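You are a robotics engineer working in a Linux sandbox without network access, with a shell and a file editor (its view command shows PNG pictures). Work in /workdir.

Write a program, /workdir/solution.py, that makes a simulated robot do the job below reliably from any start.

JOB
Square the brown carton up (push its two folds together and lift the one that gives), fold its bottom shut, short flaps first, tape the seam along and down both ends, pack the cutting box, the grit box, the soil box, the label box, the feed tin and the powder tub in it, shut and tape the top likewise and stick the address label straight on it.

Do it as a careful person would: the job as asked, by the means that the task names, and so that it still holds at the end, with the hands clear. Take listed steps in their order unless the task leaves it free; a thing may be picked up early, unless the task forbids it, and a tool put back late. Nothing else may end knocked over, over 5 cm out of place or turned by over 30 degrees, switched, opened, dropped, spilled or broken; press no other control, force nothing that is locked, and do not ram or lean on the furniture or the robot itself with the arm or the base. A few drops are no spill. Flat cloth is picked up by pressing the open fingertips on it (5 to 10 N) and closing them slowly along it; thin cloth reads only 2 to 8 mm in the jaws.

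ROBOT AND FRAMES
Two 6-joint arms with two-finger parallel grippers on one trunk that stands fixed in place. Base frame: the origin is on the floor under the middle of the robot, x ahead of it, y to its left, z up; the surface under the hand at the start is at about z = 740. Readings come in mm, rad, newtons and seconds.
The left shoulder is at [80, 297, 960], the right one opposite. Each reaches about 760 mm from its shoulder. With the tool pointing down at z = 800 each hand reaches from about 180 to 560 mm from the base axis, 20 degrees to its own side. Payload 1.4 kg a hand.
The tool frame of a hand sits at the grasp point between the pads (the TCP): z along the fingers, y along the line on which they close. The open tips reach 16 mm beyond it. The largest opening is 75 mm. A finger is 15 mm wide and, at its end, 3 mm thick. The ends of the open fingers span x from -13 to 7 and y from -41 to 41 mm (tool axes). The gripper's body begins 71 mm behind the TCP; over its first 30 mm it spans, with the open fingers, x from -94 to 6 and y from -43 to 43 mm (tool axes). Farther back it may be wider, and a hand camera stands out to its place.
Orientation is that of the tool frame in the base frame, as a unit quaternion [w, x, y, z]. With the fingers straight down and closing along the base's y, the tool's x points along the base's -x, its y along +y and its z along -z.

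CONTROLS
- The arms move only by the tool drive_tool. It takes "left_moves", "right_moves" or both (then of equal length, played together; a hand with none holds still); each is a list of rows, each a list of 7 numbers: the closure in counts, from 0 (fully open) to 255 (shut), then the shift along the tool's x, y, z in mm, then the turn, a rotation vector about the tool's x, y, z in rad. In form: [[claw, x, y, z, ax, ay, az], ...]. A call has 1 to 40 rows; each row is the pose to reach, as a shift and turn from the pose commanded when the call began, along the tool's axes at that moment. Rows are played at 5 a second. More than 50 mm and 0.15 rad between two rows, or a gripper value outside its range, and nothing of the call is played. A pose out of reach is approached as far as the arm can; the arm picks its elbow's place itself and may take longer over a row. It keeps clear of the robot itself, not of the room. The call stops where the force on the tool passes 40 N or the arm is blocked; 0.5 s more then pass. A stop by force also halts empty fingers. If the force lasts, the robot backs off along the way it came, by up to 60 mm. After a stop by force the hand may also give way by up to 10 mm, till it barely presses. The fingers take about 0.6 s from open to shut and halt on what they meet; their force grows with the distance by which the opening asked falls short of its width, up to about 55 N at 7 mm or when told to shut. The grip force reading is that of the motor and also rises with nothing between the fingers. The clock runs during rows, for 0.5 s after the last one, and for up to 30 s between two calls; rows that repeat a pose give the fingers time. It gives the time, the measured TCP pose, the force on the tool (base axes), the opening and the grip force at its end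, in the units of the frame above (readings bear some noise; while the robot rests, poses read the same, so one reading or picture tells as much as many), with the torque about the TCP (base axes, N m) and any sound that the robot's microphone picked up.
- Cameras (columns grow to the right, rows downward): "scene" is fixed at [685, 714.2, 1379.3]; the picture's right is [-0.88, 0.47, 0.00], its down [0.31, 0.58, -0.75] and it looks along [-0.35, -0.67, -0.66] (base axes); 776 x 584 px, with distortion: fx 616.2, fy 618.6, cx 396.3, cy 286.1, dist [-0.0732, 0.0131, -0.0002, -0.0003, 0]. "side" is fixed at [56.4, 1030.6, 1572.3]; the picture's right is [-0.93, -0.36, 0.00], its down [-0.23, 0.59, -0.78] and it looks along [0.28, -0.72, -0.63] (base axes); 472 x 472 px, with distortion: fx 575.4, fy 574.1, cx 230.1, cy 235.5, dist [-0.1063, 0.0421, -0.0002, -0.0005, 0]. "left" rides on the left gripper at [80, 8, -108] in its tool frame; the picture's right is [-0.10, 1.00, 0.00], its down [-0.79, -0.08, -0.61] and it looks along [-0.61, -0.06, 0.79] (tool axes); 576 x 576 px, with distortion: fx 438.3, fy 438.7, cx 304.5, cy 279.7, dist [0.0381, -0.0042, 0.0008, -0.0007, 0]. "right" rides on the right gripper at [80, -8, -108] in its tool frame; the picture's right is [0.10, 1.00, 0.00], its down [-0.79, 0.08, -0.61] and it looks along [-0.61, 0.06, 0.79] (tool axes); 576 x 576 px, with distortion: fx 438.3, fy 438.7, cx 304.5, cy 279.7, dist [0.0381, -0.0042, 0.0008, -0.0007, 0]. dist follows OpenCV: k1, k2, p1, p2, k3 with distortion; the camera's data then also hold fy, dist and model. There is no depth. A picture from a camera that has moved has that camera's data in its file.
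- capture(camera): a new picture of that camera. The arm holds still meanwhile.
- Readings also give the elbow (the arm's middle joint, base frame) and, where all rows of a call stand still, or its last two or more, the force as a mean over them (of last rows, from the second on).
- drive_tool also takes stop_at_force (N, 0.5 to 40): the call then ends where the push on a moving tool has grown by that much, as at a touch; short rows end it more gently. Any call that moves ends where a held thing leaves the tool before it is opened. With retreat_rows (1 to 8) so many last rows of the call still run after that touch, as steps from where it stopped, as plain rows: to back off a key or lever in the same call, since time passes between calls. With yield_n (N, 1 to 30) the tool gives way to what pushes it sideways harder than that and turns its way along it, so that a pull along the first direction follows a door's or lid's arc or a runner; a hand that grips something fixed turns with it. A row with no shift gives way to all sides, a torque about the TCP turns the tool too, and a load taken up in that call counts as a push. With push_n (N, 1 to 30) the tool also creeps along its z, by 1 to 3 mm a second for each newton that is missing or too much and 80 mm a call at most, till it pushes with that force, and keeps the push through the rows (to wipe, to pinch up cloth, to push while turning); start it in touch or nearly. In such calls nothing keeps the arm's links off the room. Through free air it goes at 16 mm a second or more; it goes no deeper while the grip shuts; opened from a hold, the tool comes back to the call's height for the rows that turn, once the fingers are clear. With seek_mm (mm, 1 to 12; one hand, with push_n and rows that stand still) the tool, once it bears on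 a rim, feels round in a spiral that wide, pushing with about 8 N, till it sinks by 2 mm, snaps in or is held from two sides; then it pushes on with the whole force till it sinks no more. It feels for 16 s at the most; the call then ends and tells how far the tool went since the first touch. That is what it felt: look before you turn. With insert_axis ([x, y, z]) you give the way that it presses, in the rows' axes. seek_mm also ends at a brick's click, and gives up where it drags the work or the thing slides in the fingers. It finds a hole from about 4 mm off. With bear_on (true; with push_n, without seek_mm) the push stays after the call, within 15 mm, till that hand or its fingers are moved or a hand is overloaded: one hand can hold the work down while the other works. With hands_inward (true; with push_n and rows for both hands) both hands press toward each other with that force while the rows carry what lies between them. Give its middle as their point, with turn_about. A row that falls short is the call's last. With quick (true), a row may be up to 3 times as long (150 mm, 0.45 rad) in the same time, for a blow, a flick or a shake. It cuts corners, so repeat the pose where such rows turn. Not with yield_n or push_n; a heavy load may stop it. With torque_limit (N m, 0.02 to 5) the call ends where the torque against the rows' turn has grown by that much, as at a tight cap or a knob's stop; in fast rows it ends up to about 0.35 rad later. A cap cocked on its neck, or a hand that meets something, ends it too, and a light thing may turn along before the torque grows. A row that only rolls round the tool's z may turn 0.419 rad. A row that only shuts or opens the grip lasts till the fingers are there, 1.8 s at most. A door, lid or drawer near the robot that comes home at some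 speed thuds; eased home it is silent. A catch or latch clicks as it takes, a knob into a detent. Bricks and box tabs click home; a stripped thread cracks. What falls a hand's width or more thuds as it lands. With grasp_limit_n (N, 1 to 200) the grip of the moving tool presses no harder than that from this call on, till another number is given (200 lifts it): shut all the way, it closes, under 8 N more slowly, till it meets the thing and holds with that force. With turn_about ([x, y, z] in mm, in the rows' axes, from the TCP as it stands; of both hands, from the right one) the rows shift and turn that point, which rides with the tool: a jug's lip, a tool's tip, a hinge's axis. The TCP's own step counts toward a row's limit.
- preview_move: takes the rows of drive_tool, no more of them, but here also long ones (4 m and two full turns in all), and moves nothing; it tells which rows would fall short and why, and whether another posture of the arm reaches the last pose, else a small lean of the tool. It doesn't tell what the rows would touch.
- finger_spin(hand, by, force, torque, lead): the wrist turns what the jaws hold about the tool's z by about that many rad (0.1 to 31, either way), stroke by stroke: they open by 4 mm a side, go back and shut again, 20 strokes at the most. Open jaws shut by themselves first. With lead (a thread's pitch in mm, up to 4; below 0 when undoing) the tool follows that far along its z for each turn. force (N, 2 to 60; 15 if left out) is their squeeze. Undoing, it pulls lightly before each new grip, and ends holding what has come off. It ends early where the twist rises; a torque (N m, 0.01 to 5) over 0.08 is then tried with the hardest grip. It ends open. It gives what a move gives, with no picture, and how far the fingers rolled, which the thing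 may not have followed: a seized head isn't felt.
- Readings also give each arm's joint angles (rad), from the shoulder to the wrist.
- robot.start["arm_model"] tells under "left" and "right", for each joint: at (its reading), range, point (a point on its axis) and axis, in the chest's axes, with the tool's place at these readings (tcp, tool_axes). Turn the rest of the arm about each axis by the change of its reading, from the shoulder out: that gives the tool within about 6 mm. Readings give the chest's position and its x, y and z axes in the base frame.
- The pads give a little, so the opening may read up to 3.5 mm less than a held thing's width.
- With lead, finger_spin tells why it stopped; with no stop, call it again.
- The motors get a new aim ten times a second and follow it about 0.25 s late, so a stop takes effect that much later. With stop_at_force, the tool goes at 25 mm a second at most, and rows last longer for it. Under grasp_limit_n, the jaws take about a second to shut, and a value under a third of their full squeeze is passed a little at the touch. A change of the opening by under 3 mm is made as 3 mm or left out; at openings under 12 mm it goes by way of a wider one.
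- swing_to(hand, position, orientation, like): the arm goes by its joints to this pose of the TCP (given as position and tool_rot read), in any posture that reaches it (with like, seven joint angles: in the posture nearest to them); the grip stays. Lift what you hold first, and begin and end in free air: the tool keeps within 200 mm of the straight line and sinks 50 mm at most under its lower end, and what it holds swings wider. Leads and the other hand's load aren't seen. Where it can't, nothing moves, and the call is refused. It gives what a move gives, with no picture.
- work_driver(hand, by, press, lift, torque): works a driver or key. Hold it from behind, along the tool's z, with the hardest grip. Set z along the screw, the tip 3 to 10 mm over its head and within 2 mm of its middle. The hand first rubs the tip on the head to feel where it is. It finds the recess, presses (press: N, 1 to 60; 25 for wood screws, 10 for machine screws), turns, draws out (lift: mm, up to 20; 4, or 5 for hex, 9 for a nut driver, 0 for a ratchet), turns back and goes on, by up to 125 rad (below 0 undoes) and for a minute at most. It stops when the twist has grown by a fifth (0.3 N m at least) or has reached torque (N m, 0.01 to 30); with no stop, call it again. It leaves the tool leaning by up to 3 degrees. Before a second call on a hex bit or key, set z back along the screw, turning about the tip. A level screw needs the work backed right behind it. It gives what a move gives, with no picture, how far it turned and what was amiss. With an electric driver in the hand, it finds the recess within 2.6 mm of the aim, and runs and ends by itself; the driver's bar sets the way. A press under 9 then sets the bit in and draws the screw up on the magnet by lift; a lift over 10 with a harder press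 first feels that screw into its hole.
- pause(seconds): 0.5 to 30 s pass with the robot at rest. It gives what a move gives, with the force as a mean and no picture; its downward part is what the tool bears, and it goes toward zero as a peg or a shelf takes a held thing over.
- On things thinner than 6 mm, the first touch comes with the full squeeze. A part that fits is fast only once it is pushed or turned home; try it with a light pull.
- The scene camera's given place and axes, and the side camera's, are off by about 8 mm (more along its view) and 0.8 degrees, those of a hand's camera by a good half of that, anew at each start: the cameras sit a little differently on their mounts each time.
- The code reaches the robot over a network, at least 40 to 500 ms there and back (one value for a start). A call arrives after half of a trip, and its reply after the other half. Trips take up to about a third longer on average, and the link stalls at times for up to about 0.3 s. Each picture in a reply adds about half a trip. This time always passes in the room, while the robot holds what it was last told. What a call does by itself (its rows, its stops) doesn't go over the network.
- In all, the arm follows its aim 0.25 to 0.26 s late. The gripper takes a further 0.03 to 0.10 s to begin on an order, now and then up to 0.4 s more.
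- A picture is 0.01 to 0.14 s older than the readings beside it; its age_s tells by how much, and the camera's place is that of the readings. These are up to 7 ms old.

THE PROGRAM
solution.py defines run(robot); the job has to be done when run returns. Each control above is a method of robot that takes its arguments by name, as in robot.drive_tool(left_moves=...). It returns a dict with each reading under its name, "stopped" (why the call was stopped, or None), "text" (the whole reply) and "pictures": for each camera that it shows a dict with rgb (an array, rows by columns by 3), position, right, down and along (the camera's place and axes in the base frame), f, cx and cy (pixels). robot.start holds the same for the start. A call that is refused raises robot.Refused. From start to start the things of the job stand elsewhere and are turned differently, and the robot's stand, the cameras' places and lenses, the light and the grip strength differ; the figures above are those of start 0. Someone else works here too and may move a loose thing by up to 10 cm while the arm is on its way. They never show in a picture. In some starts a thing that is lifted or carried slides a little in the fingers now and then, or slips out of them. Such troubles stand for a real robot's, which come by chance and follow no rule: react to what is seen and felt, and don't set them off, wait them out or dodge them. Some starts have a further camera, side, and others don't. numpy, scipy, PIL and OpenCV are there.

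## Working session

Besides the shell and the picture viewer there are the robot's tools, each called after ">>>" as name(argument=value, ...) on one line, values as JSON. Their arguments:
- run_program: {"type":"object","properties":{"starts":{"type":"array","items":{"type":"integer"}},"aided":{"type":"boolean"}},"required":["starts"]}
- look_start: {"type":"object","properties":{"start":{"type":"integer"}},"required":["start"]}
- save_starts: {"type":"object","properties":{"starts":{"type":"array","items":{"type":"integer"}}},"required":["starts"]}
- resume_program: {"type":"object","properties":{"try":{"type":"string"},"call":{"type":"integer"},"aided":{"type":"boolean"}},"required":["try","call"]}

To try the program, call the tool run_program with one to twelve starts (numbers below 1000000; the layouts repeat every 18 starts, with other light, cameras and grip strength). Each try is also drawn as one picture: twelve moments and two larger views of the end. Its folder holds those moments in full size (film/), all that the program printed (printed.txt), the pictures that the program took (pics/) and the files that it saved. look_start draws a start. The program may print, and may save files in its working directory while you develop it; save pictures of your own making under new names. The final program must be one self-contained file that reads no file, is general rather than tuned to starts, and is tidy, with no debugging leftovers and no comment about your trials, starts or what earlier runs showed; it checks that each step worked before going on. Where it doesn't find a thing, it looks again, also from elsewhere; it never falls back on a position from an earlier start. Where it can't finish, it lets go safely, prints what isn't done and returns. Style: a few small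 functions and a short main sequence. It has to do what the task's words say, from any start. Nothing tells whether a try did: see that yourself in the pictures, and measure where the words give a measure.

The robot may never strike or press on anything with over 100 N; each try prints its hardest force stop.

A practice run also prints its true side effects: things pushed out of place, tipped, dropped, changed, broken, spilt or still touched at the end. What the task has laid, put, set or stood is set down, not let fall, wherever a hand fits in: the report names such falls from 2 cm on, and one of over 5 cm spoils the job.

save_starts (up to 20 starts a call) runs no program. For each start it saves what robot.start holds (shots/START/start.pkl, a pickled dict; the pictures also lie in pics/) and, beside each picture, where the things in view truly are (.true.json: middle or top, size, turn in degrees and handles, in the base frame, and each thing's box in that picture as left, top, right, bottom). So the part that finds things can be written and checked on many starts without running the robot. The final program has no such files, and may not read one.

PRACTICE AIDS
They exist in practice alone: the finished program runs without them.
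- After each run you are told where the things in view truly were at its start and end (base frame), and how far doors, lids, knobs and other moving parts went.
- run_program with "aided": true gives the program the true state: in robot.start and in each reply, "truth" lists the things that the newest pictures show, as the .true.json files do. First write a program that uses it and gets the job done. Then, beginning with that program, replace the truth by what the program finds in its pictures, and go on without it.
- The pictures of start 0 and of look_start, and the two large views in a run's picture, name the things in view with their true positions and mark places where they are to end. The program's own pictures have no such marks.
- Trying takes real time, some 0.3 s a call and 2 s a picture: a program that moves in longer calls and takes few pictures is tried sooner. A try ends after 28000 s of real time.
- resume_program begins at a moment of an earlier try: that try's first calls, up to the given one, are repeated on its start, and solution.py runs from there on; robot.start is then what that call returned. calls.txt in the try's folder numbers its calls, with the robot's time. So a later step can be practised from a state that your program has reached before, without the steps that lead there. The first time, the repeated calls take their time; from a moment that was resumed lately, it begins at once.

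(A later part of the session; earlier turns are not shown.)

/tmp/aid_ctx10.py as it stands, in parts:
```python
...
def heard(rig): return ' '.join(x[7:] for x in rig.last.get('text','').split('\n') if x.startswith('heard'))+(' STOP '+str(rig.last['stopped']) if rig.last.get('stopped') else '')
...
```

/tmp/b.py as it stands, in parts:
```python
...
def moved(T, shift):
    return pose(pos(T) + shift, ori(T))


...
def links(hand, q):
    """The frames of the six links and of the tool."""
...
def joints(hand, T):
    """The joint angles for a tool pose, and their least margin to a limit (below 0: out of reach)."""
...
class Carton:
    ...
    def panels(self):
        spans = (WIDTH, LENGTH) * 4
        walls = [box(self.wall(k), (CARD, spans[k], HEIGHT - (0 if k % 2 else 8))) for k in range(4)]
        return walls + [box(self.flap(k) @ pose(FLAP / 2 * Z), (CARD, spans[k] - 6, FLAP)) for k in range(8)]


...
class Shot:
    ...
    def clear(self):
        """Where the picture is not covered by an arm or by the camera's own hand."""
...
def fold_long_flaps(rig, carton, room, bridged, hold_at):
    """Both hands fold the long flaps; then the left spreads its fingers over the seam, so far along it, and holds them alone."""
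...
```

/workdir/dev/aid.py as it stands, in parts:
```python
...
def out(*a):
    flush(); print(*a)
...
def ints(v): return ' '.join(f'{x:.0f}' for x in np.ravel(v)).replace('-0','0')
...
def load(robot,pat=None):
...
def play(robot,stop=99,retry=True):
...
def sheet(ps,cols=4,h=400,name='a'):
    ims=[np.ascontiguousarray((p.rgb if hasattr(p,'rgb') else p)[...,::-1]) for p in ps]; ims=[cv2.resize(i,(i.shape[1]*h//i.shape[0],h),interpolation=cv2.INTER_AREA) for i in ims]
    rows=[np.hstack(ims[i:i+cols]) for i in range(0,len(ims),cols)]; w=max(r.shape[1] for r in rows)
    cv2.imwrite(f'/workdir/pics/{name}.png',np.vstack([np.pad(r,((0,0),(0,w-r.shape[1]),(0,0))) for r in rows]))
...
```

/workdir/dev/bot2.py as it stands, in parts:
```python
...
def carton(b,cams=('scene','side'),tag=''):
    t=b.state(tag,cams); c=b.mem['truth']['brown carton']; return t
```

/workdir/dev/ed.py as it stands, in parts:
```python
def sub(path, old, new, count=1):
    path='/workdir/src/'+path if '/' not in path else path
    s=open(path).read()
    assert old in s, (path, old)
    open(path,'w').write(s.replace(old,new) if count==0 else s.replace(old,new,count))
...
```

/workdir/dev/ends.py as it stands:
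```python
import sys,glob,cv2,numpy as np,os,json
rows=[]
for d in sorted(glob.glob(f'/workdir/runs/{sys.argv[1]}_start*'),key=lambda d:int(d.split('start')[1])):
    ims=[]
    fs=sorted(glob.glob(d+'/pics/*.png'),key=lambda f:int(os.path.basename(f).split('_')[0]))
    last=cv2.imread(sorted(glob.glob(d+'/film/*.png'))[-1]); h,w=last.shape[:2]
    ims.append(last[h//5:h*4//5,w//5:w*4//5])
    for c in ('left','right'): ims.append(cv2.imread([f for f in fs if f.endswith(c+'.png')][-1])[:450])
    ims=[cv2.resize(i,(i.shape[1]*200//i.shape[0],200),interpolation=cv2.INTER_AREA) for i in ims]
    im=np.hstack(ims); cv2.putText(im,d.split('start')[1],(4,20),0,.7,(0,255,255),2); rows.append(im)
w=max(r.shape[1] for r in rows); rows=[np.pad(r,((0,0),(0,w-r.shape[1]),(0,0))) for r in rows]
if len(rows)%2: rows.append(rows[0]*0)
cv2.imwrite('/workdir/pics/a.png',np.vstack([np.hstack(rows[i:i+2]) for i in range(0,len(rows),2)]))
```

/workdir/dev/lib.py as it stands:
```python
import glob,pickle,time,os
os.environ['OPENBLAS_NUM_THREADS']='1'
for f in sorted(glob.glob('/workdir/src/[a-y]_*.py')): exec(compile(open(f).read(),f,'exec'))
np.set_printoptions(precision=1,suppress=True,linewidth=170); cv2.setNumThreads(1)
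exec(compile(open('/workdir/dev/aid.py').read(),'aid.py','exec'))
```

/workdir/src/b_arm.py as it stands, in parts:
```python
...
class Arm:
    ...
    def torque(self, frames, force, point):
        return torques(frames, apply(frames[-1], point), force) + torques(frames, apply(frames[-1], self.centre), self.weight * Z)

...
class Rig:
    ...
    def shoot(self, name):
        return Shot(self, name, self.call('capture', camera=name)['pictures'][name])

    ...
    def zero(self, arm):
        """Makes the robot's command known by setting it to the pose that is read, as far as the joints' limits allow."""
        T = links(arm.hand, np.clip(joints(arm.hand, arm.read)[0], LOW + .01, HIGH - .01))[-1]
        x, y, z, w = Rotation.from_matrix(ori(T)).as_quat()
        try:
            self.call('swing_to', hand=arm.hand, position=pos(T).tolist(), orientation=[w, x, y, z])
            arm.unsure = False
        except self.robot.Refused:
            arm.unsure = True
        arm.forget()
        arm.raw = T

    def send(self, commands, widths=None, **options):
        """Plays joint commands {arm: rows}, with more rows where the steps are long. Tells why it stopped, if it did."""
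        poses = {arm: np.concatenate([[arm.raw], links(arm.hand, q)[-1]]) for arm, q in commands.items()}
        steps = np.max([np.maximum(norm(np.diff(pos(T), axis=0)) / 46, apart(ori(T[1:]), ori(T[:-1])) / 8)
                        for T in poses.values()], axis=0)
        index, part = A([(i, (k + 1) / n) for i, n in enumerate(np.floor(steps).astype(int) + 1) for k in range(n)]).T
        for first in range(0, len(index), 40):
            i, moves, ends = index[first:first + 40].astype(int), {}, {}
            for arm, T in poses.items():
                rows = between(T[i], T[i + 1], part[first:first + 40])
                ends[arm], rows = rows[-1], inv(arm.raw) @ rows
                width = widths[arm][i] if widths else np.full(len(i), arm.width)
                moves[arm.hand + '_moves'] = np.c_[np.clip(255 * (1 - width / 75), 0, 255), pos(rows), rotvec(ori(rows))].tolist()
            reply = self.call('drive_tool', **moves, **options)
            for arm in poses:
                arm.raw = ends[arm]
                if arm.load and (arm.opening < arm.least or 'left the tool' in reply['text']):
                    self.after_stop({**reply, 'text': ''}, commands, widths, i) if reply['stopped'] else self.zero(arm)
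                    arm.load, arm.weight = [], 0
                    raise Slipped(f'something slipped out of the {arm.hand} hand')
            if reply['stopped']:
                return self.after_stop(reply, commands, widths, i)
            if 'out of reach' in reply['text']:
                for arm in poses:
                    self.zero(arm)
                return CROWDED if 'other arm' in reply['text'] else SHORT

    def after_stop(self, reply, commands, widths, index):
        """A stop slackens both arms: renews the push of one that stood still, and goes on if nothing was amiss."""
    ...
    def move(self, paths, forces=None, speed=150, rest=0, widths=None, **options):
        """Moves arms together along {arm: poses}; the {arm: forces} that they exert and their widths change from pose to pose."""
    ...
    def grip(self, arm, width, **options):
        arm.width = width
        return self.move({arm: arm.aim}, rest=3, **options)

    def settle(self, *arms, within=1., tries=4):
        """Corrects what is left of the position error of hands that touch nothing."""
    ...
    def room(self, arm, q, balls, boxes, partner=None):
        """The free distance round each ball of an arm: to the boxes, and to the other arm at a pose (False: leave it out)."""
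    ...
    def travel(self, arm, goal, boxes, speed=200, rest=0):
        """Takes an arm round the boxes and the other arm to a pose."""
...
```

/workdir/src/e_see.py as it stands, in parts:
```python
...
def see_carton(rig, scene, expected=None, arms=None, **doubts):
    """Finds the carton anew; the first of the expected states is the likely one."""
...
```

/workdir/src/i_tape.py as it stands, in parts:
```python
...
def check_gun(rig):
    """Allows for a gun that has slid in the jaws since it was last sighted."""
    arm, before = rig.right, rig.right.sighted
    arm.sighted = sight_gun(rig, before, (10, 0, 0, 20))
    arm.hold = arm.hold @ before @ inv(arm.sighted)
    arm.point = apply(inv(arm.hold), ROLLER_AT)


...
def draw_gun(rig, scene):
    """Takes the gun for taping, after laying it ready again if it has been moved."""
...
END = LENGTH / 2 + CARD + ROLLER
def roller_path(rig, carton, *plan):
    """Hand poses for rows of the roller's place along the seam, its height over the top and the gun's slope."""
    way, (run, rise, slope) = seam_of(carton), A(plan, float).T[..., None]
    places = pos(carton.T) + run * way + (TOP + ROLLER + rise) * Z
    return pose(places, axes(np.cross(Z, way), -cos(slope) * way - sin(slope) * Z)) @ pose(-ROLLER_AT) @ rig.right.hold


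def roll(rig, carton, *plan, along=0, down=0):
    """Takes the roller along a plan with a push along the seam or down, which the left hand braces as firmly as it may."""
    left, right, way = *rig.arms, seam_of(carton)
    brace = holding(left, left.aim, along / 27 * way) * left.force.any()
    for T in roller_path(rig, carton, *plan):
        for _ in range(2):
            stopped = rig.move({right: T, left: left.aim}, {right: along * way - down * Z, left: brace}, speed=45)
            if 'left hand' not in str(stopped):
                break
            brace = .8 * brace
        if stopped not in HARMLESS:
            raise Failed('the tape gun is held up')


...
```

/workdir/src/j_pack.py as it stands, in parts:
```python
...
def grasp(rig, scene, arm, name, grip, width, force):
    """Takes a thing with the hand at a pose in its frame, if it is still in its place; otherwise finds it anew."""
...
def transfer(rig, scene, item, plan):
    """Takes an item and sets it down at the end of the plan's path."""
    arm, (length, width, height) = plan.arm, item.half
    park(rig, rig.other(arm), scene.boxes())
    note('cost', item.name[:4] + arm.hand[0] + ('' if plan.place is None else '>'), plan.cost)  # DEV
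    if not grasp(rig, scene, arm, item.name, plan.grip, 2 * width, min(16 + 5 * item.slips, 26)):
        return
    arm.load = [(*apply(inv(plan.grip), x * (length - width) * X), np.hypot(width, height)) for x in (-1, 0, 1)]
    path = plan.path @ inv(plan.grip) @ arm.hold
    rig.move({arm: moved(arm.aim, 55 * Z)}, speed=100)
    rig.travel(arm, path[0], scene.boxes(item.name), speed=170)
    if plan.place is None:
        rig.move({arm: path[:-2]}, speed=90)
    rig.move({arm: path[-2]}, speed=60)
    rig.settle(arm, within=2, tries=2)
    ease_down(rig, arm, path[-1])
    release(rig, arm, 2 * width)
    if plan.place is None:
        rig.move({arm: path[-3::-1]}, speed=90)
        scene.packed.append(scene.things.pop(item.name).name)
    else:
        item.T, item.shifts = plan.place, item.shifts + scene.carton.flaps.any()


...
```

```bash
cd /workdir/dev; grep -h -o '.\{0,40\}\[no rip \].\{0,60\}' /tmp/logs*/*.txt | cut -c1-160 | head; cat > /tmp/e.py <<'E'
from ed import *
sub('b_arm.py','''        """Makes the robot's command known by setting it to the pose that is read, as far as the joints' limits allow."""
        T = links(arm.hand, np.clip(joints(arm.hand, arm.read)[0], LOW + .01, HIGH - .01))[-1]
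''','''        """Makes the robot's command known by setting it to the one that keeps the arm, with its load, where it is."""
        q = joints(arm.hand, arm.read)[0]
        q = q + arm.torque(links(arm.hand, q), np.zeros(3), TIP) / STIFFNESS
        T = links(arm.hand, np.clip(q, LOW + .01, HIGH - .01))[-1]
''')
sub('b_arm.py','''                    self.after_stop({**reply, 'text': ''}, commands, widths, i) if reply['stopped'] else self.zero(arm)
                    arm.load, arm.weight = [], 0
''','''                    arm.load, arm.weight = [], 0
                    self.after_stop({**reply, 'text': ''}, commands, widths, i) if reply['stopped'] else self.zero(arm)
''')
sub('i_tape.py','''            stopped = rig.move({right: T, left: left.aim}, {right: along * way - down * Z, left: brace}, speed=45)
''','''            paths = {right: T} if np.allclose(brace, left.force) else {right: T, left: left.aim}
            stopped = rig.move(paths, {right: along * way - down * Z, left: brace}, speed=45)
''')
sub('j_pack.py','''    if not grasp(rig, scene, arm, item.name, plan.grip, 2 * width, min(16 + 5 * item.slips, 26)):
''','''    deeper = min(17 * abs(plan.grip[2, 1]) + 2 * item.slips, height - 12)
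    if not grasp(rig, scene, arm, item.name, moved(plan.grip, -deeper * Z), 2 * width, min(14 + 5 * item.slips, 26)):
''')
E
PYTHONPATH=. python3 /tmp/e.py; cat > exp.py <<'E'
from lib import *
import lib
def run(robot):
    rig,scene,i=load(robot); ps=[]
    shut=fold_long_flaps(rig,scene.carton,scene.room(),False,15); carton=see_carton(rig,scene,[shut],[rig.right],shift=40)
    draw_gun(rig,scene); room=scene.room(GUN)
    rig.travel(rig.right, roller_path(rig, carton, (-END - 20, -57, 84))[0], room + carton.panels(), rest=1); check_gun(rig)
    def attempt(low,push,upto=-30):
        roll(rig, carton, (-END - 20, low, 84)); rig.settle(rig.right, within=2, tries=2); rig.heard.clear()
        roll(rig, carton, (-END - 2, low, 84)); roll(rig, carton, (-END, low, 84), along=push); out('  low',low,'push',push,'gap',ints(rig.right.ahead),rig.heard)
        for h in np.arange(low+14,upto+1,14):
            roll(rig, carton, (-END, h, 84), along=push); out('    at',h,rig.heard); rig.heard.clear()
        roll(rig, carton, (-END-25, upto, 84)); roll(rig, carton, (-END-70, upto, 84)); out('    away',rig.heard); ps.append(rig.shoot('right')); ps.append(rig.shoot('scene'))
    attempt(-57,5,-15); attempt(-80,5,-15); attempt(-57,8,-15)
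    sheet(ps,4,380)
E
rm -f log*; ls states | grep '^02-6251'
```

```text
 ] <218 snap> [gun 3 0 0 1 66] [wall 1] [no rip ] [wall 11] [no rip ] [wall 31]
2 0 -4 0 60] [gun 0 0 0 -1 78] [wall 0] [no rip ] [wall 17] [no rip ] [wall 33]
rip broke ] [gun -3 0 0 -3 58] [wall 1] [no rip ] [wall 2] [no rip ] [wall 3] [no rip ]
02-6251_0_67_140.70_242.5_247.5.pkl
02-6251_10_555_1138.00_239.8_281.2.pkl
02-6251_11_600_1223.80_349.0_260.7.pkl
02-6251_1_83_164.30_240.6_244.8.pkl
02-6251_2_117_235.70_209.2_200.1.pkl
02-6251_3_138_289.40_255.3_254.2.pkl
02-6251_4_156_335.10_272.1_268.7.pkl
02-6251_5_225_486.40_283.1_476.7.pkl
02-6251_6_262_553.80_276.2_219.9.pkl
02-6251_7_428_883.90_258.9_206.8.pkl
02-6251_8_447_929.00_258.3_257.0.pkl
02-6251_9_522_1082.30_264.5_481.0.pkl
```

>>> resume_program(try="175_start92", call=225, aided=true)

```text
start 92: the program ran to its end; ended at 588 s after 56 calls; force stops 0; side effects: pk carton back bottom is still touched; pk carton front bottom is still touched; pk gun is still touched; picture: runs/176_start92/film.png
truly, at the start (base frame, mm): brown carton middle [325.0, -85.0, 742.0], turned -90.0 degrees; cutting box middle [264.0, 311.0, 760.0], turned -105.0 degrees; brown carton inside top [280.0, -85.0, 828.0], turned -90.0 degrees; grit box middle [262.0, 190.0, 759.0], turned -96.0 degrees; soil box middle [526.0, 287.0, 760.0], turned 19.0 degrees; label box middle [384.0, 205.0, 752.0], turned 173.0 degrees; feed tin middle [393.0, 319.0, 759.0], turned 40.0 degrees; powder tub middle [513.0, 77.0, 760.0], turned 65.0 degrees; address label middle [550.0, -310.0, 815.0], turned -90.0 degrees; brown carton left bottom flap middle [235.0, -50.0, 749.0], turned to 0.0 degrees (shut 90.0, open 0.0); brown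 carton left wall middle [325.0, -50.0, 749.0], turned to 2.0 degrees (shut 90.0, open 0.0); brown carton front bottom flap middle [231.0, -85.0, 742.0], turned to 0.0 degrees (shut 90.0, open 0.0); brown carton left top flap middle [415.0, -50.0, 749.0], turned to 0.0 degrees (shut 90.0, open 0.0); brown carton front top flap middle [419.0, -85.0, 742.0], turned to 0.0 degrees (shut 90.0, open 0.0); brown carton back bottom flap middle [231.0, -255.0, 752.0], turned to 0.0 degrees (shut 90.0, open 0.0); brown carton back wall middle [325.0, -255.0, 752.0], turned to 178.0 degrees (shut 90.0, open 0.0)
truly, at the end (base frame, mm): brown carton middle [335.0, -133.0, 876.0], turned -37.0 degrees; cutting box middle [264.0, 311.0, 760.0], turned -105.0 degrees; brown carton inside top [388.0, -64.0, 921.0], turned -37.0 degrees; grit box middle [262.0, 190.0, 759.0], turned -96.0 degrees; soil box middle [526.0, 287.0, 760.0], turned 19.0 degrees; label box middle [384.0, 205.0, 752.0], turned 173.0 degrees; feed tin middle [393.0, 319.0, 759.0], turned 40.0 degrees; powder tub middle [513.0, 77.0, 760.0], turned 65.0 degrees; address label middle [550.0, -310.0, 815.0], turned -90.0 degrees; brown carton back bottom flap middle [409.0, -25.0, 927.0], turned to 90.3 degrees (shut 90.0, open 0.0); brown carton front bottom flap middle [361.0, -99.0, 927.0], turned to 90.3 degrees (shut 90.0, open 0.0); green tape gun middle [602.0, -235.0, 1078.0], turned -33.0 degrees; brown carton left bottom flap middle [323.0, -13.0, 922.0], turned to 91.7 degrees (shut 90.0, open 0.0); brown carton back wall middle [435.0, 9.0, 876.0], turned to 87.9 degrees (shut 90.0, open 0.0); brown carton left wall middle [288.0, 12.0, 876.0], turned to 92.1 degrees (shut 90.0, open 0.0); brown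 carton back top flap middle [435.0, 10.0, 783.0], turned to -0.3 degrees (shut 90.0, open 0.0)
truly, parts that move: brown carton left bottom flap turns from 90 (shut) to 0 (open) degrees: 0 at the start, 0 to 153.7 on the way, 91.7 at the end; brown carton left wall turns from 90 (shut) to 0 (open) degrees: 2 at the start, 2 to 135 on the way, 92.1 at the end; brown carton front bottom flap turns from 90 (shut) to 0 (open) degrees: 0 at the start, -2 to 90.3 on the way, 90.3 at the end; brown carton left top flap turns from 90 (shut) to 0 (open) degrees: 0 at the start, 0 to 0 on the way, -0 at the end; brown carton front top flap turns from 90 (shut) to 0 (open) degrees: 0 at the start, -0.1 to 3 on the way, 3 at the end; brown carton back bottom flap turns from 90 (shut) to 0 (open) degrees: 0 at the start, -1.5 to 90.3 on the way, 90.3 at the end; brown carton back wall turns from 90 (shut) to 0 (open) degrees: 178 at the start, 45 to 178 on the way, 87.9 at the end; brown carton back top flap turns from 90 (shut) to 0 (open) degrees: 0 at the start, -0.3 to 1.3 on the way, -0.3 at the end
```

```bash
cd /workdir; cat dev/log*.txt | cut -c1-300
```

```text
=== load 02-6251_5_225_486.40_283.1_476.7.pkl 486.40_282.9_476.9
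  c240 at 417 -84 h142 k92 f[92 90 92 90 0 0 0 0] | guess -13 12 0 r2 | seen 2 0 0 r0 k0 f[-2 0 -2 0] q72/2
    [gun -1 -2 -6 0 56] [gun -1 0 0 -2 78]
  low -57 push 5 gap -1 2 0 {'rip'}
    at -43 {'rip'}
    at -29 {'rip'}
    at -15 set()
    away set()
    <261 snap>
  low -80 push 5 gap -1 3 0 set()
    at -66 set()
    at -52 {'rip'}
    at -38 {'rip'}
    at -24 {'rip'}
    away set()
    <272 snap>
  low -57 push 8 gap -31 24 -4 {'rip'}
    at -43 {'rip'}
    at -29 set()
    at -15 {'rip'}
    <279 snap>
    away {'snap'}
```

```bash
cd /workdir/dev; cat > exp.py <<'E'
from lib import *
_init=Rig.__init__
def init(s,robot):
    _init(s,robot); s.fixed=['scene']
Rig.__init__=init
def run(robot):
    play(robot)
E
rm -f log*
```

```text
(no output)
```

>>> run_program(starts=[93,94,95,96,97,121], aided=true)

```text
start 93: the program ran to its end; ended at 1322 s after 635 calls; force stops 0; side effects: none; picture: runs/177_start93/film.png
truly, at the start (base frame, mm): brown carton middle [363.0, -22.0, 742.0], turned -83.0 degrees; cutting box middle [454.0, 362.0, 760.0], turned -60.0 degrees; brown carton inside top [318.0, -27.0, 828.0], turned -83.0 degrees; grit box middle [364.0, 221.0, 759.0], turned 94.0 degrees; soil box middle [307.0, 348.0, 760.0], turned -125.0 degrees; label box middle [504.0, 251.0, 752.0], turned -174.0 degrees; feed tin middle [550.0, 342.0, 759.0], turned 15.0 degrees; powder tub middle [555.0, 182.0, 760.0], turned -164.0 degrees; address label middle [650.0, -217.0, 815.0], turned -112.0 degrees; brown carton left bottom flap middle [269.0, 2.0, 749.0], turned to 0.0 degrees (shut 90.0, open 0.0); brown carton front bottom flap middle [269.0, -33.0, 742.0], turned to 0.0 degrees (shut 90.0, open 0.0);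 brown carton left wall middle [358.0, 13.0, 749.0], turned to 2.0 degrees (shut 90.0, open 0.0); brown carton back bottom flap middle [290.0, -202.0, 752.0], turned to 0.0 degrees (shut 90.0, open 0.0); brown carton left top flap middle [448.0, 24.0, 749.0], turned to 0.0 degrees (shut 90.0, open 0.0); brown carton front top flap middle [456.0, -11.0, 742.0], turned to 0.0 degrees (shut 90.0, open 0.0); brown carton back wall middle [383.0, -191.0, 752.0], turned to 178.0 degrees (shut 90.0, open 0.0)
truly, at the end (base frame, mm): brown carton middle [467.0, 89.0, 792.0], turned -77.0 degrees; brown carton inside top [383.0, 69.0, 748.0], turned -77.0 degrees; grit box middle [426.0, 102.0, 765.0], turned 102.0 degrees; label box middle [373.0, 95.0, 758.0], turned 105.0 degrees; feed tin middle [442.0, 35.0, 766.0], turned -63.0 degrees; powder tub middle [420.0, -17.0, 767.0], turned 100.0 degrees; address label middle [425.0, 76.0, 845.0], turned 15.0 degrees; brown carton left top flap middle [365.0, 145.0, 839.0], turned to 89.9 degrees (shut 90.0, open 0.0); brown carton left wall middle [355.0, 187.0, 792.0], turned to 89.4 degrees (shut 90.0, open 0.0); brown carton back top flap middle [340.0, 58.0, 843.0], turned to 89.9 degrees (shut 90.0, open 0.0); brown carton front top flap middle [425.0, 79.0, 843.0], turned to 90.2 degrees (shut 90.0, open 0.0); green tape gun middle [459.0, -401.0, 769.0], turned 6.0 degrees; brown carton left bottom flap middle [365.0, 145.0, 745.0], turned to 89.7 degrees (shut 90.0, open 0.0); brown carton back wall middle [298.0, 48.0, 792.0], turned to 90.6 degrees (shut 90.0, open 0.0); brown carton right top flap middle [400.0, -8.0, 839.0], turned to 89.9 degrees (shut 90.0, open 0.0); brown carton right wall middle [410.0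, -50.0, 792.0], turned to 89.4 degrees (shut 90.0, open 0.0)
truly, parts that move: brown carton left bottom flap turns from 90 (shut) to 0 (open) degrees: 0 at the start, 0 to 156.5 on the way, 89.7 at the end; brown carton front bottom flap turns from 90 (shut) to 0 (open) degrees: 0 at the start, -1.7 to 90.5 on the way, 90 at the end; brown carton left wall turns from 90 (shut) to 0 (open) degrees: 2 at the start, 2 to 105.3 on the way, 89.4 at the end; brown carton back bottom flap turns from 90 (shut) to 0 (open) degrees: 0 at the start, -1.5 to 90.4 on the way, 90 at the end; brown carton left top flap turns from 90 (shut) to 0 (open) degrees: 0 at the start, -1.5 to 125.6 on the way, 89.9 at the end; brown carton front top flap turns from 90 (shut) to 0 (open) degrees: 0 at the start, -0.1 to 90.3 on the way, 90.2 at the end; brown carton back wall turns from 90 (shut) to 0 (open) degrees: 178 at the start, 45 to 178 on the way, 90.6 at the end; brown carton right bottom flap turns from 90 (shut) to 0 (open) degrees: -0 at the start, -0 to 152.9 on the way, 89.7 at the end

start 94: the program ran to its end; ended at 1893 s after 874 calls; force stops 0; side effects: none; picture: runs/177_start94/film.png
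truly, at the start (base frame, mm): brown carton middle [427.0, -56.0, 742.0], turned -83.0 degrees; cutting box middle [509.0, 241.0, 760.0], turned 22.0 degrees; brown carton inside top [383.0, -62.0, 828.0], turned -83.0 degrees; grit box middle [430.0, 145.0, 759.0], turned 157.0 degrees; soil box middle [635.0, 305.0, 760.0], turned -121.0 degrees; label box middle [516.0, 332.0, 752.0], turned -4.0 degrees; feed tin middle [683.0, 80.0, 759.0], turned 33.0 degrees; powder tub middle [594.0, 162.0, 760.0], turned 90.0 degrees; address label middle [814.0, -263.0, 815.0], turned -83.0 degrees; brown carton left bottom flap middle [333.0, -33.0, 749.0], turned to 0.0 degrees (shut 90.0, open 0.0); brown carton front bottom flap middle [334.0, -68.0, 742.0], turned to 0.0 degrees (shut 90.0, open 0.0); brown carton left wall middle [422.0, -21.0, 749.0], turned to 2.0 degrees (shut 90.0, open 0.0); brown carton back bottom flap middle [356.0, -237.0, 752.0], turned to 0.0 degrees (shut 90.0, open 0.0); brown carton back wall middle [449.0, -225.0, 752.0], turned to 178.0 degrees (shut 90.0, open 0.0); brown carton left top flap middle [512.0, -10.0, 749.0], turned to 0.0 degrees (shut 90.0, open 0.0); brown carton front top flap middle [520.0, -44.0, 742.0], turned to 0.0 degrees (shut 90.0, open 0.0)
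truly, at the end (base frame, mm): brown carton middle [507.0, 42.0, 792.0], turned -84.0 degrees; cutting box middle [361.0, 65.0, 786.0], turned -81.0 degrees; brown carton inside top [421.0, 33.0, 748.0], turned -84.0 degrees; grit box middle [468.0, 57.0, 765.0], turned 98.0 degrees; soil box middle [385.0, -33.0, 767.0], turned 98.0 degrees; label box middle [418.0, 54.0, 758.0], turned -81.0 degrees; feed tin middle [475.0, -12.0, 766.0], turned 8.0 degrees; powder tub middle [448.0, -59.0, 767.0], turned -54.0 degrees; address label middle [462.0, 35.0, 845.0], turned 8.0 degrees; brown carton left top flap middle [414.0, 108.0, 839.0], turned to 89.9 degrees (shut 90.0, open 0.0); brown carton left wall middle [408.0, 151.0, 792.0], turned to 88.2 degrees (shut 90.0, open 0.0); brown carton right top flap middle [429.0, -48.0, 839.0], turned to 89.9 degrees (shut 90.0, open 0.0); brown carton back top flap middle [378.0, 23.0, 843.0], turned to 89.9 degrees (shut 90.0, open 0.0); brown carton right wall middle [435.0, -91.0, 792.0], turned to 88.2 degrees (shut 90.0, open 0.0); brown carton left bottom flap middle [414.0, 108.0, 745.0], turned to 89.7 degrees (shut 90.0, open 0.0); brown carton back wall middle [335.0, 18.0, 792.0], turned to 91.8 degrees (shut 90.0, open 0.0)
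truly, parts that move: brown carton left bottom flap turns from 90 (shut) to 0 (open) degrees: 0 at the start, 0 to 170.4 on the way, 89.7 at the end; brown carton front bottom flap turns from 90 (shut) to 0 (open) degrees: 0 at the start, -13.3 to 90.6 on the way, 90 at the end; brown carton left wall turns from 90 (shut) to 0 (open) degrees: 2 at the start, 2 to 102.7 on the way, 88.2 at the end; brown carton back bottom flap turns from 90 (shut) to 0 (open) degrees: 0 at the start, -10.8 to 90.4 on the way, 90 at the end; brown carton back wall turns from 90 (shut) to 0 (open) degrees: 178 at the start, 45 to 178 on the way, 91.8 at the end; brown carton left top flap turns from 90 (shut) to 0 (open) degrees: 0 at the start, -1.5 to 110.4 on the way, 89.9 at the end; brown carton front top flap turns from 90 (shut) to 0 (open) degrees: 0 at the start, -0.1 to 90.3 on the way, 90.2 at the end; brown carton right bottom flap turns from 90 (shut) to 0 (open) degrees: -0 at the start, -0.2 to 158.5 on the way, 89.8 at the end

start 95: the program ran to its end; ended at 1258 s after 670 calls; force stops 0; side effects: none; picture: runs/177_start95/film.png
truly, at the start (base frame, mm): brown carton middle [450.0, -51.0, 742.0], turned -115.0 degrees; cutting box middle [375.0, 316.0, 760.0], turned -102.0 degrees; brown carton inside top [410.0, -32.0, 828.0], turned -115.0 degrees; grit box middle [418.0, 154.0, 759.0], turned 144.0 degrees; soil box middle [567.0, 254.0, 760.0], turned 174.0 degrees; label box middle [483.0, 375.0, 752.0], turned -17.0 degrees; feed tin middle [619.0, 29.0, 759.0], turned 3.0 degrees; powder tub middle [556.0, 147.0, 760.0], turned 39.0 degrees; address label middle [745.0, -257.0, 815.0], turned -80.0 degrees; brown carton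 back bottom flap middle [293.0, -165.0, 752.0], turned to 0.0 degrees (shut 90.0, open 0.0); brown carton front bottom flap middle [365.0, -11.0, 742.0], turned to 0.0 degrees (shut 90.0, open 0.0); brown carton left bottom flap middle [384.0, 19.0, 749.0], turned to 0.0 degrees (shut 90.0, open 0.0); brown carton back wall middle [378.0, -205.0, 752.0], turned to 178.0 degrees (shut 90.0, open 0.0); brown carton right bottom flap middle [282.0, -198.0, 745.0], turned to -0.0 degrees (shut 90.0, open 0.0); brown carton left wall middle [465.0, -19.0, 749.0], turned to 2.0 degrees (shut 90.0, open 0.0); brown carton right wall middle [363.0, -237.0, 745.0], turned to 2.0 degrees (shut 90.0, open 0.0)
truly, at the end (base frame, mm): brown carton middle [492.0, 26.0, 792.0], turned -82.0 degrees; cutting box middle [354.0, 37.0, 767.0], turned 102.0 degrees; brown carton inside top [406.0, 15.0, 748.0], turned -82.0 degrees; grit box middle [456.0, 47.0, 765.0], turned 97.0 degrees; soil box middle [375.0, -65.0, 767.0], turned 99.0 degrees; label box middle [401.0, 37.0, 758.0], turned -78.0 degrees; feed tin middle [462.0, -24.0, 766.0], turned -38.0 degrees; powder tub middle [435.0, -80.0, 767.0], turned -82.0 degrees; address label middle [446.0, 21.0, 845.0], turned 8.0 degrees; brown carton left top flap middle [397.0, 91.0, 839.0], turned to 90.0 degrees (shut 90.0, open 0.0); brown carton left wall middle [390.0, 134.0, 792.0], turned to 88.7 degrees (shut 90.0, open 0.0); brown carton right top flap middle [416.0, -65.0, 839.0], turned to 90.0 degrees (shut 90.0, open 0.0); brown carton right wall middle [423.0, -108.0, 792.0], turned to 88.7 degrees (shut 90.0, open 0.0); brown carton back top flap middle [363.0, 5.0, 843.0], turned to 90.0 degrees (shut 90.0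, open 0.0); brown carton left bottom flap middle [397.0, 91.0, 745.0], turned to 89.7 degrees (shut 90.0, open 0.0); brown carton front top flap middle [449.0, 21.0, 843.0], turned to 90.2 degrees (shut 90.0, open 0.0)
truly, parts that move: brown carton back bottom flap turns from 90 (shut) to 0 (open) degrees: 0 at the start, -1.8 to 90.4 on the way, 90 at the end; brown carton front bottom flap turns from 90 (shut) to 0 (open) degrees: 0 at the start, -4.4 to 90.5 on the way, 90 at the end; brown carton left bottom flap turns from 90 (shut) to 0 (open) degrees: 0 at the start, 0 to 157.2 on the way, 89.7 at the end; brown carton back wall turns from 90 (shut) to 0 (open) degrees: 178 at the start, 45 to 178 on the way, 91.3 at the end; brown carton right bottom flap turns from 90 (shut) to 0 (open) degrees: -0 at the start, -0 to 155.4 on the way, 89.7 at the end; brown carton left wall turns from 90 (shut) to 0 (open) degrees: 2 at the start, 2 to 101.5 on the way, 88.7 at the end; brown carton right wall turns from 90 (shut) to 0 (open) degrees: 2 at the start, 2 to 135 on the way, 88.7 at the end; brown carton back top flap turns from 90 (shut) to 0 (open) degrees: 0 at the start, 0 to 90.3 on the way, 90 at the end

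start 96: the program ran to its end; ended at 212 s after 81 calls; force stops 0; side effects: none; picture: runs/177_start96/film.png
truly, at the start (base frame, mm): brown carton middle [325.0, 15.0, 742.0], turned -90.0 degrees; cutting box middle [208.0, 409.0, 760.0], turned 83.0 degrees; brown carton inside top [280.0, 15.0, 828.0], turned -90.0 degrees; grit box middle [230.0, 225.0, 759.0], turned 0.0 degrees; soil box middle [389.0, 348.0, 760.0], turned 179.0 degrees; label box middle [424.0, 193.0, 752.0], turned 152.0 degrees; feed tin middle [524.0, 159.0, 759.0], turned 12.0 degrees; powder tub middle [535.0, 385.0, 760.0], turned 158.0 degrees; address label middle [550.0, -210.0, 815.0], turned -90.0 degrees; brown carton left bottom flap middle [235.0, 50.0, 749.0], turned to 0.0 degrees (shut 90.0, open 0.0); brown carton left wall middle [325.0, 50.0, 749.0], turned to 2.0 degrees (shut 90.0, open 0.0); brown carton front bottom flap middle [231.0, 15.0, 742.0], turned to 0.0 degrees (shut 90.0, open 0.0); brown carton left top flap middle [415.0, 50.0, 749.0], turned to 0.0 degrees (shut 90.0, open 0.0); brown carton front top flap middle [419.0, 15.0, 742.0], turned to 0.0 degrees (shut 90.0, open 0.0); brown carton back bottom flap middle [231.0, -155.0, 752.0], turned to 0.0 degrees (shut 90.0, open 0.0); brown carton back wall middle [325.0, -155.0, 752.0], turned to 178.0 degrees (shut 90.0, open 0.0)
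truly, at the end (base frame, mm): brown carton middle [325.0, 15.0, 742.0], turned -90.0 degrees; cutting box middle [208.0, 409.0, 760.0], turned 83.0 degrees; brown carton inside top [280.0, 15.0, 828.0], turned -90.0 degrees; grit box middle [230.0, 225.0, 759.0], turned 0.0 degrees; soil box middle [389.0, 348.0, 760.0], turned 179.0 degrees; label box middle [424.0, 193.0, 752.0], turned 152.0 degrees; feed tin middle [524.0, 159.0, 759.0], turned 12.0 degrees; powder tub middle [535.0, 385.0, 760.0], turned 158.0 degrees; address label middle [550.0, -210.0, 815.0], turned -90.0 degrees; brown carton left top flap middle [415.0, 50.0, 749.0], turned to 0.0 degrees (shut 90.0, open 0.0); brown carton front top flap middle [419.0, 15.0, 742.0], turned to 0.0 degrees (shut 90.0, open 0.0); brown carton back top flap middle [419.0, -155.0, 752.0], turned to 0.0 degrees (shut 90.0, open 0.0); leaflet middle [664.0, 120.0, 873.0], turned -90.0 degrees; brown carton left wall middle [325.0, 50.0, 749.0], turned to 2.0 degrees (shut 90.0, open 0.0); brown carton right top flap middle [415.0, -190.0, 745.0], turned to -0.0 degrees (shut 90.0, open 0.0); brown carton back wall middle [325.0, -155.0, 752.0], turned to 178.0 degrees (shut 90.0, open 0.0)
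truly, parts that move: brown carton left bottom flap turns from 90 (shut) to 0 (open) degrees: 0 at the start, 0 to 0 on the way, 0 at the end; brown carton left wall turns from 90 (shut) to 0 (open) degrees: 2 at the start, 2 to 2 on the way, 2 at the end; brown carton front bottom flap turns from 90 (shut) to 0 (open) degrees: 0 at the start, 0 to 0 on the way, 0 at the end; brown carton left top flap turns from 90 (shut) to 0 (open) degrees: 0 at the start, 0 to 0 on the way, 0 at the end; brown carton front top flap turns from 90 (shut) to 0 (open) degrees: 0 at the start, 0 to 0 on the way, 0 at the end; brown carton back bottom flap turns from 90 (shut) to 0 (open) degrees: 0 at the start, 0 to 0 on the way, 0 at the end; brown carton back wall turns from 90 (shut) to 0 (open) degrees: 178 at the start, 178 to 178 on the way, 178 at the end; brown carton right bottom flap turns from 90 (shut) to 0 (open) degrees: -0 at the start, -0 to -0 on the way, -0 at the end

start 97: the program ran to its end; ended at 1223 s after 631 calls; force stops 0; side effects: none; picture: runs/177_start97/film.png
truly, at the start (base frame, mm): brown carton middle [433.0, 44.0, 742.0], turned -104.0 degrees; cutting box middle [296.0, 263.0, 760.0], turned 123.0 degrees; brown carton inside top [390.0, 55.0, 828.0], turned -104.0 degrees; grit box middle [475.0, 398.0, 759.0], turned -86.0 degrees; soil box middle [392.0, 247.0, 760.0], turned 89.0 degrees; label box middle [250.0, 163.0, 752.0], turned 169.0 degrees; feed tin middle [603.0, 365.0, 759.0], turned 42.0 degrees; powder tub middle [500.0, 240.0, 760.0], turned -151.0 degrees; address label middle [625.0, -250.0, 815.0], turned -87.0 degrees; brown carton back bottom flap middle [302.0, -98.0, 752.0], turned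 to 0.0 degrees (shut 90.0, open 0.0); brown carton front bottom flap middle [342.0, 67.0, 742.0], turned to 0.0 degrees (shut 90.0, open 0.0); brown carton left bottom flap middle [354.0, 100.0, 749.0], turned to 0.0 degrees (shut 90.0, open 0.0); brown carton back wall middle [393.0, -121.0, 752.0], turned to 178.0 degrees (shut 90.0, open 0.0); brown carton left wall middle [442.0, 79.0, 749.0], turned to 2.0 degrees (shut 90.0, open 0.0); brown carton back top flap middle [484.0, -143.0, 752.0], turned to 0.0 degrees (shut 90.0, open 0.0); brown carton front top flap middle [525.0, 22.0, 742.0], turned to 0.0 degrees (shut 90.0, open 0.0)
truly, at the end (base frame, mm): brown carton middle [471.0, 24.0, 792.0], turned -82.0 degrees; cutting box middle [331.0, 35.0, 767.0], turned 101.0 degrees; brown carton inside top [385.0, 13.0, 748.0], turned -82.0 degrees; grit box middle [429.0, 42.0, 765.0], turned 99.0 degrees; soil box middle [351.0, -63.0, 767.0], turned 98.0 degrees; label box middle [378.0, 38.0, 758.0], turned 93.0 degrees; feed tin middle [439.0, -27.0, 766.0], turned -61.0 degrees; powder tub middle [409.0, -75.0, 767.0], turned 87.0 degrees; address label middle [426.0, 19.0, 845.0], turned 8.0 degrees; brown carton left top flap middle [375.0, 90.0, 839.0], turned to 90.0 degrees (shut 90.0, open 0.0); brown carton left wall middle [369.0, 133.0, 792.0], turned to 89.2 degrees (shut 90.0, open 0.0); brown carton right top flap middle [395.0, -66.0, 839.0], turned to 90.0 degrees (shut 90.0, open 0.0); green tape gun middle [455.0, -419.0, 769.0], turned -6.0 degrees; brown carton right wall middle [401.0, -109.0, 792.0], turned to 89.2 degrees (shut 90.0, open 0.0); brown carton back top flap middle [342.0, 5.0, 843.0], turned to 90.0 degrees (shut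 90.0, open 0.0); brown carton left bottom flap middle [375.0, 90.0, 745.0], turned to 89.7 degrees (shut 90.0, open 0.0)
truly, parts that move: brown carton back bottom flap turns from 90 (shut) to 0 (open) degrees: 0 at the start, -1.5 to 90.4 on the way, 90 at the end; brown carton front bottom flap turns from 90 (shut) to 0 (open) degrees: 0 at the start, -1.9 to 90.5 on the way, 90 at the end; brown carton left bottom flap turns from 90 (shut) to 0 (open) degrees: 0 at the start, 0 to 156.9 on the way, 89.7 at the end; brown carton back wall turns from 90 (shut) to 0 (open) degrees: 178 at the start, 45 to 178 on the way, 90.8 at the end; brown carton left wall turns from 90 (shut) to 0 (open) degrees: 2 at the start, 2 to 135 on the way, 89.2 at the end; brown carton back top flap turns from 90 (shut) to 0 (open) degrees: 0 at the start, -0.3 to 90.3 on the way, 90 at the end; brown carton front top flap turns from 90 (shut) to 0 (open) degrees: 0 at the start, 0 to 90.3 on the way, 90.2 at the end; brown carton right bottom flap turns from 90 (shut) to 0 (open) degrees: -0 at the start, -0 to 154 on the way, 89.7 at the end

start 121: the program ran to its end; ended at 1400 s after 740 calls; force stops 0; side effects: none; picture: runs/177_start121/film.png
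truly, at the start (base frame, mm): brown carton middle [525.0, -135.0, 742.0], turned -90.0 degrees; cutting box middle [449.0, 236.0, 760.0], turned 109.0 degrees; brown carton inside top [480.0, -135.0, 828.0], turned -90.0 degrees; grit box middle [453.0, 90.0, 759.0], turned 177.0 degrees; soil box middle [636.0, 256.0, 760.0], turned 85.0 degrees; label box middle [370.0, 52.0, 752.0], turned -86.0 degrees; feed tin middle [598.0, 145.0, 759.0], turned -66.0 degrees; powder tub middle [729.0, 236.0, 760.0], turned 57.0 degrees; address label middle [750.0, -360.0, 815.0], turned -90.0 degrees; brown carton left bottom flap middle [435.0, -100.0, 749.0], turned to 0.0 degrees (shut 90.0, open 0.0); brown carton front bottom flap middle [431.0, -135.0, 742.0], turned to 0.0 degrees (shut 90.0, open 0.0); brown carton left wall middle [525.0, -100.0, 749.0], turned to 2.0 degrees (shut 90.0, open 0.0); brown carton back bottom flap middle [431.0, -305.0, 752.0], turned to 0.0 degrees (shut 90.0, open 0.0); brown carton right bottom flap middle [435.0, -340.0, 745.0], turned to -0.0 degrees (shut 90.0, open 0.0); brown carton back wall middle [525.0, -305.0, 752.0], turned to 178.0 degrees (shut 90.0, open 0.0); brown carton left top flap middle [615.0, -100.0, 749.0], turned to 0.0 degrees (shut 90.0, open 0.0)
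truly, at the end (base frame, mm): brown carton middle [540.0, 37.0, 792.0], turned -82.0 degrees; cutting box middle [393.0, 56.0, 767.0], turned -75.0 degrees; brown carton inside top [454.0, 25.0, 748.0], turned -82.0 degrees; grit box middle [498.0, 60.0, 765.0], turned -81.0 degrees; soil box middle [416.0, -47.0, 767.0], turned 92.0 degrees; feed tin middle [509.0, -11.0, 766.0], turned -65.0 degrees; powder tub middle [481.0, -68.0, 767.0], turned 15.0 degrees; address label middle [494.0, 38.0, 845.0], turned 8.0 degrees; brown carton left top flap middle [441.0, 106.0, 839.0], turned to 89.9 degrees (shut 90.0, open 0.0); brown carton left wall middle [437.0, 149.0, 792.0], turned to 91.9 degrees (shut 90.0, open 0.0); brown carton back top flap middle [410.0, 25.0, 843.0], turned to 90.0 degrees (shut 90.0, open 0.0); brown carton right top flap middle [466.0, -49.0, 839.0], turned to 89.9 degrees (shut 90.0, open 0.0); brown carton right wall middle [470.0, -92.0, 792.0], turned to 91.9 degrees (shut 90.0, open 0.0); brown carton back wall middle [367.0, 19.0, 792.0], turned to 88.1 degrees (shut 90.0, open 0.0); brown carton left bottom flap middle [441.0, 106.0, 745.0], turned to 89.7 degrees (shut 90.0, open 0.0)
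truly, parts that move: brown carton left bottom flap turns from 90 (shut) to 0 (open) degrees: 0 at the start, 0 to 157 on the way, 89.7 at the end; brown carton front bottom flap turns from 90 (shut) to 0 (open) degrees: 0 at the start, -1.9 to 90.4 on the way, 90 at the end; brown carton left wall turns from 90 (shut) to 0 (open) degrees: 2 at the start, 2 to 135 on the way, 91.9 at the end; brown carton back bottom flap turns from 90 (shut) to 0 (open) degrees: 0 at the start, -1.8 to 90.4 on the way, 90 at the end; brown carton right bottom flap turns from 90 (shut) to 0 (open) degrees: -0 at the start, -0 to 155 on the way, 89.7 at the end; brown carton back wall turns from 90 (shut) to 0 (open) degrees: 178 at the start, 45 to 178 on the way, 88.1 at the end; brown carton left top flap turns from 90 (shut) to 0 (open) degrees: 0 at the start, -1.5 to 125.8 on the way, 89.9 at the end; brown carton front top flap turns from 90 (shut) to 0 (open) degrees: 0 at the start, 0 to 90.3 on the way, 90.2 at the end
```

```bash
cd /workdir; mkdir -p /tmp/logs177; cp dev/log*.txt /tmp/logs177; python3 dev/show.py | cut -c1-1100; python3 dev/ends.py 177
```

```text
c66 at 519 -223 h90 k2 | guess -89 108 0 r0 | seen 0 0 0 r0 k0 q88/31 
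=== 13-1956 ['scene'] 4 near 346 |0@67 label>:10 |1@120 |2@162 |3@183 |4@202  [T] |5@271 tip:27 c288 at 431 -60 h138 k92 f[90 90 92 90 0 0 0 1] | guess 1 0 0 r0 | seen 4 2 0 r0 k0 q80/3 |6@306 cuttl:10 powdl:13 soill>:17 [grip soil box 62/54] <431 stopped in row 3 (left hand): the held thing left the tool>
Trouble: something slipped out of the left hand soill>:17 [grip soil box 62/54] gritl>:22 gritl:13 [grit bo 521 e-23 99 6 q16/1] |7@549 |8@585 [T] |9@660 |10@693 [label 3 3 1 11 q55] [label 4 -1 0 q67]
DONE  end @740 sim 1400
Traceback (most recent call last): File "solution.py", line 7, in run exp.run(robot) ~~~~~~~^^^^^^^ File "/workdir/dev/exp.py", line 7, in run play(robot) ~~~~^^^^^^^ File "aid.py", line 113, in play File "aid.py", line 104, in begin File "/workdir/src/e_see.py", line 293, in find_things scene.things[name] = seek(rig, scene, name, A([*guess[:2], TABLE]), lambda s: fit_thing(s, name, guess, spread), shots) ~~~~^^^^^^^^^^^^^^^^^^^^^^^^^^^^^^^^^^^^^^^^^^^^^^^^^^^^^^^^^^^^^^^^^^^^^^^^^^^^^^^^^^^^^^^^^^^^^^ File "/workdir/src/e_see.py", line 225, in seek raise Failed(f'the {what} is not seen')
lib.Failed: the cutting box is not seen
c66 at 374 -103 h97 k2 | guess 56 -12 0 r7 | seen 0 0 0 r0 k0 q91/31 
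=== 03-7200 ['scene'] 2 near 254 |0@67 |1@86 |2@128 pinch:60 |3@149 |4@169 [T] |5@240 |6@274 cuttl:13 gritl:12 |7@447 |8@482 <494 r-arm> [T] |9@560 |10@592 [label 4 5 0 10 q71] [label -4 -1 1 q73]
DONE  end @635 sim 1322
c66 at 434 -143 h97 k2 | guess -4 28 0 r7 | seen 0 0 0 r0 k0 q88/31 
=== 04-2714 ['scene'] 4 near 314 |0@67 [tape gu 69 e7 1 1 q40/1] |1@92 [ahead 2 3] [ahead 34 -14] [ahead 62 -36] <111 stopped in row 3 (right hand): the held thing left the tool> c120 at 411 -112 h93 k2 | guess 23 -32 -11 r10 | seen -2 3 -11 r9 k0 q52/3 [ahead 2 0] [ahead 34 -3] [ahead 62 -8] [ahead 88 -11] [ahead 100 -15] c149 at 407 -199 h92 k90 f[0 1 0 0 0 0 1 0] | guess 3 62 0 r0 | seen 0 -1 0 r0 k0 q78/3 |2@150 c172 at 406 -217 h90 k80 f[1 -1 6 1 0 0 1 0] | guess -5 167 49 r100 | seen 2 0 0 r1 k-0 q74/3
Trouble: the carton still lies on its side  |3@218 tip:12 tip:12 |4@238 [gun 2 -1 -7 0 70] [strip broke ] [wall -58 65 rip] [strip broke ] <347 snap, rip> [wall -61 65 rip snap] [strip broke ]
Trouble: the tape keeps breaking [tape 99 99 99 99 99 99 99 00] [tape 99 99 99 99 99 99 99 00] [tape 99 99 99 99 99 99 99 00] [tape 99 99 99 99 99 99 99 00] <400 right hand joint 4 at its end (1 is at the shoulder)> [gun 5 -1 -7 0 68] [T] |5@456 |6@492 [astray left -3 -2 -15 2] label:10 [soil bo 575 e-23 -6 -90 q21/1] cuttl:15 [feel 33 35 35 35 34 36 36 35 34] gritl:14 <668 the left forearm leant on something, up to 5 N> |7@679 |8@715 [gun 4 -1 -8 0 69] [T] |9@793 |10@826 [label -1 2 0 14 q60] [label 1 -1 2 q65]
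DONE  end @874 sim 1893
c66 at 399 -129 h65 k2 | guess 31 14 0 r25 | seen 0 0 0 r0 k0 q85/31 
=== 05-1731 ['scene'] 2 near 279 |0@67 |1@102  [ahead 2 -2] [ahead 34 -17] [ahead 62 -24] [ahead 6 3] [ahead 34 -3] [ahead 62 4] [ahead 88 -1] [ahead 100 -2] |2@164 |3@185 tip:10 tip:10 c204 at 409 -61 h139 k88 f[93 -2 94 -2 0 0 0 0] | guess 3 -3 0 r1 | seen 4 1 0 r0 k-0 f[-12 1 -2 2] q64/3 |4@205 [T] |5@271  c289 at 412 -66 h139 k89 f[92 90 93 90 0 0 0 1] | guess 0 6 0 r1 | seen 4 3 0 r0 k0 q75/3 |6@306 soill:10 cuttl:16 gritl:13 |7@472 |8@508 tip:17 [T] |9@589 |10@623 [label 3 3 0 11 q60] [label 3 -1 1 q65]
DONE  end @670 sim 1258
c66 at 417 -38 h77 k2 | guess 13 -77 0 r13 | seen 0 0 0 r0 k0 q92/31 
=== 07-6417 ['scene'] 2 near 206 |0@67 |1@83 |2@125 |3@148 |4@166 [T] |5@233 |6@268 label:15 cuttl:12 gritl:15 [grit bo 416 e-2 24 3 q18/1] |7@444 |8@480 [T] |9@554 |10@587 [label 0 1 0 13 q69] [label 1 -1 0 q72]
DONE  end @631 sim 1223
```

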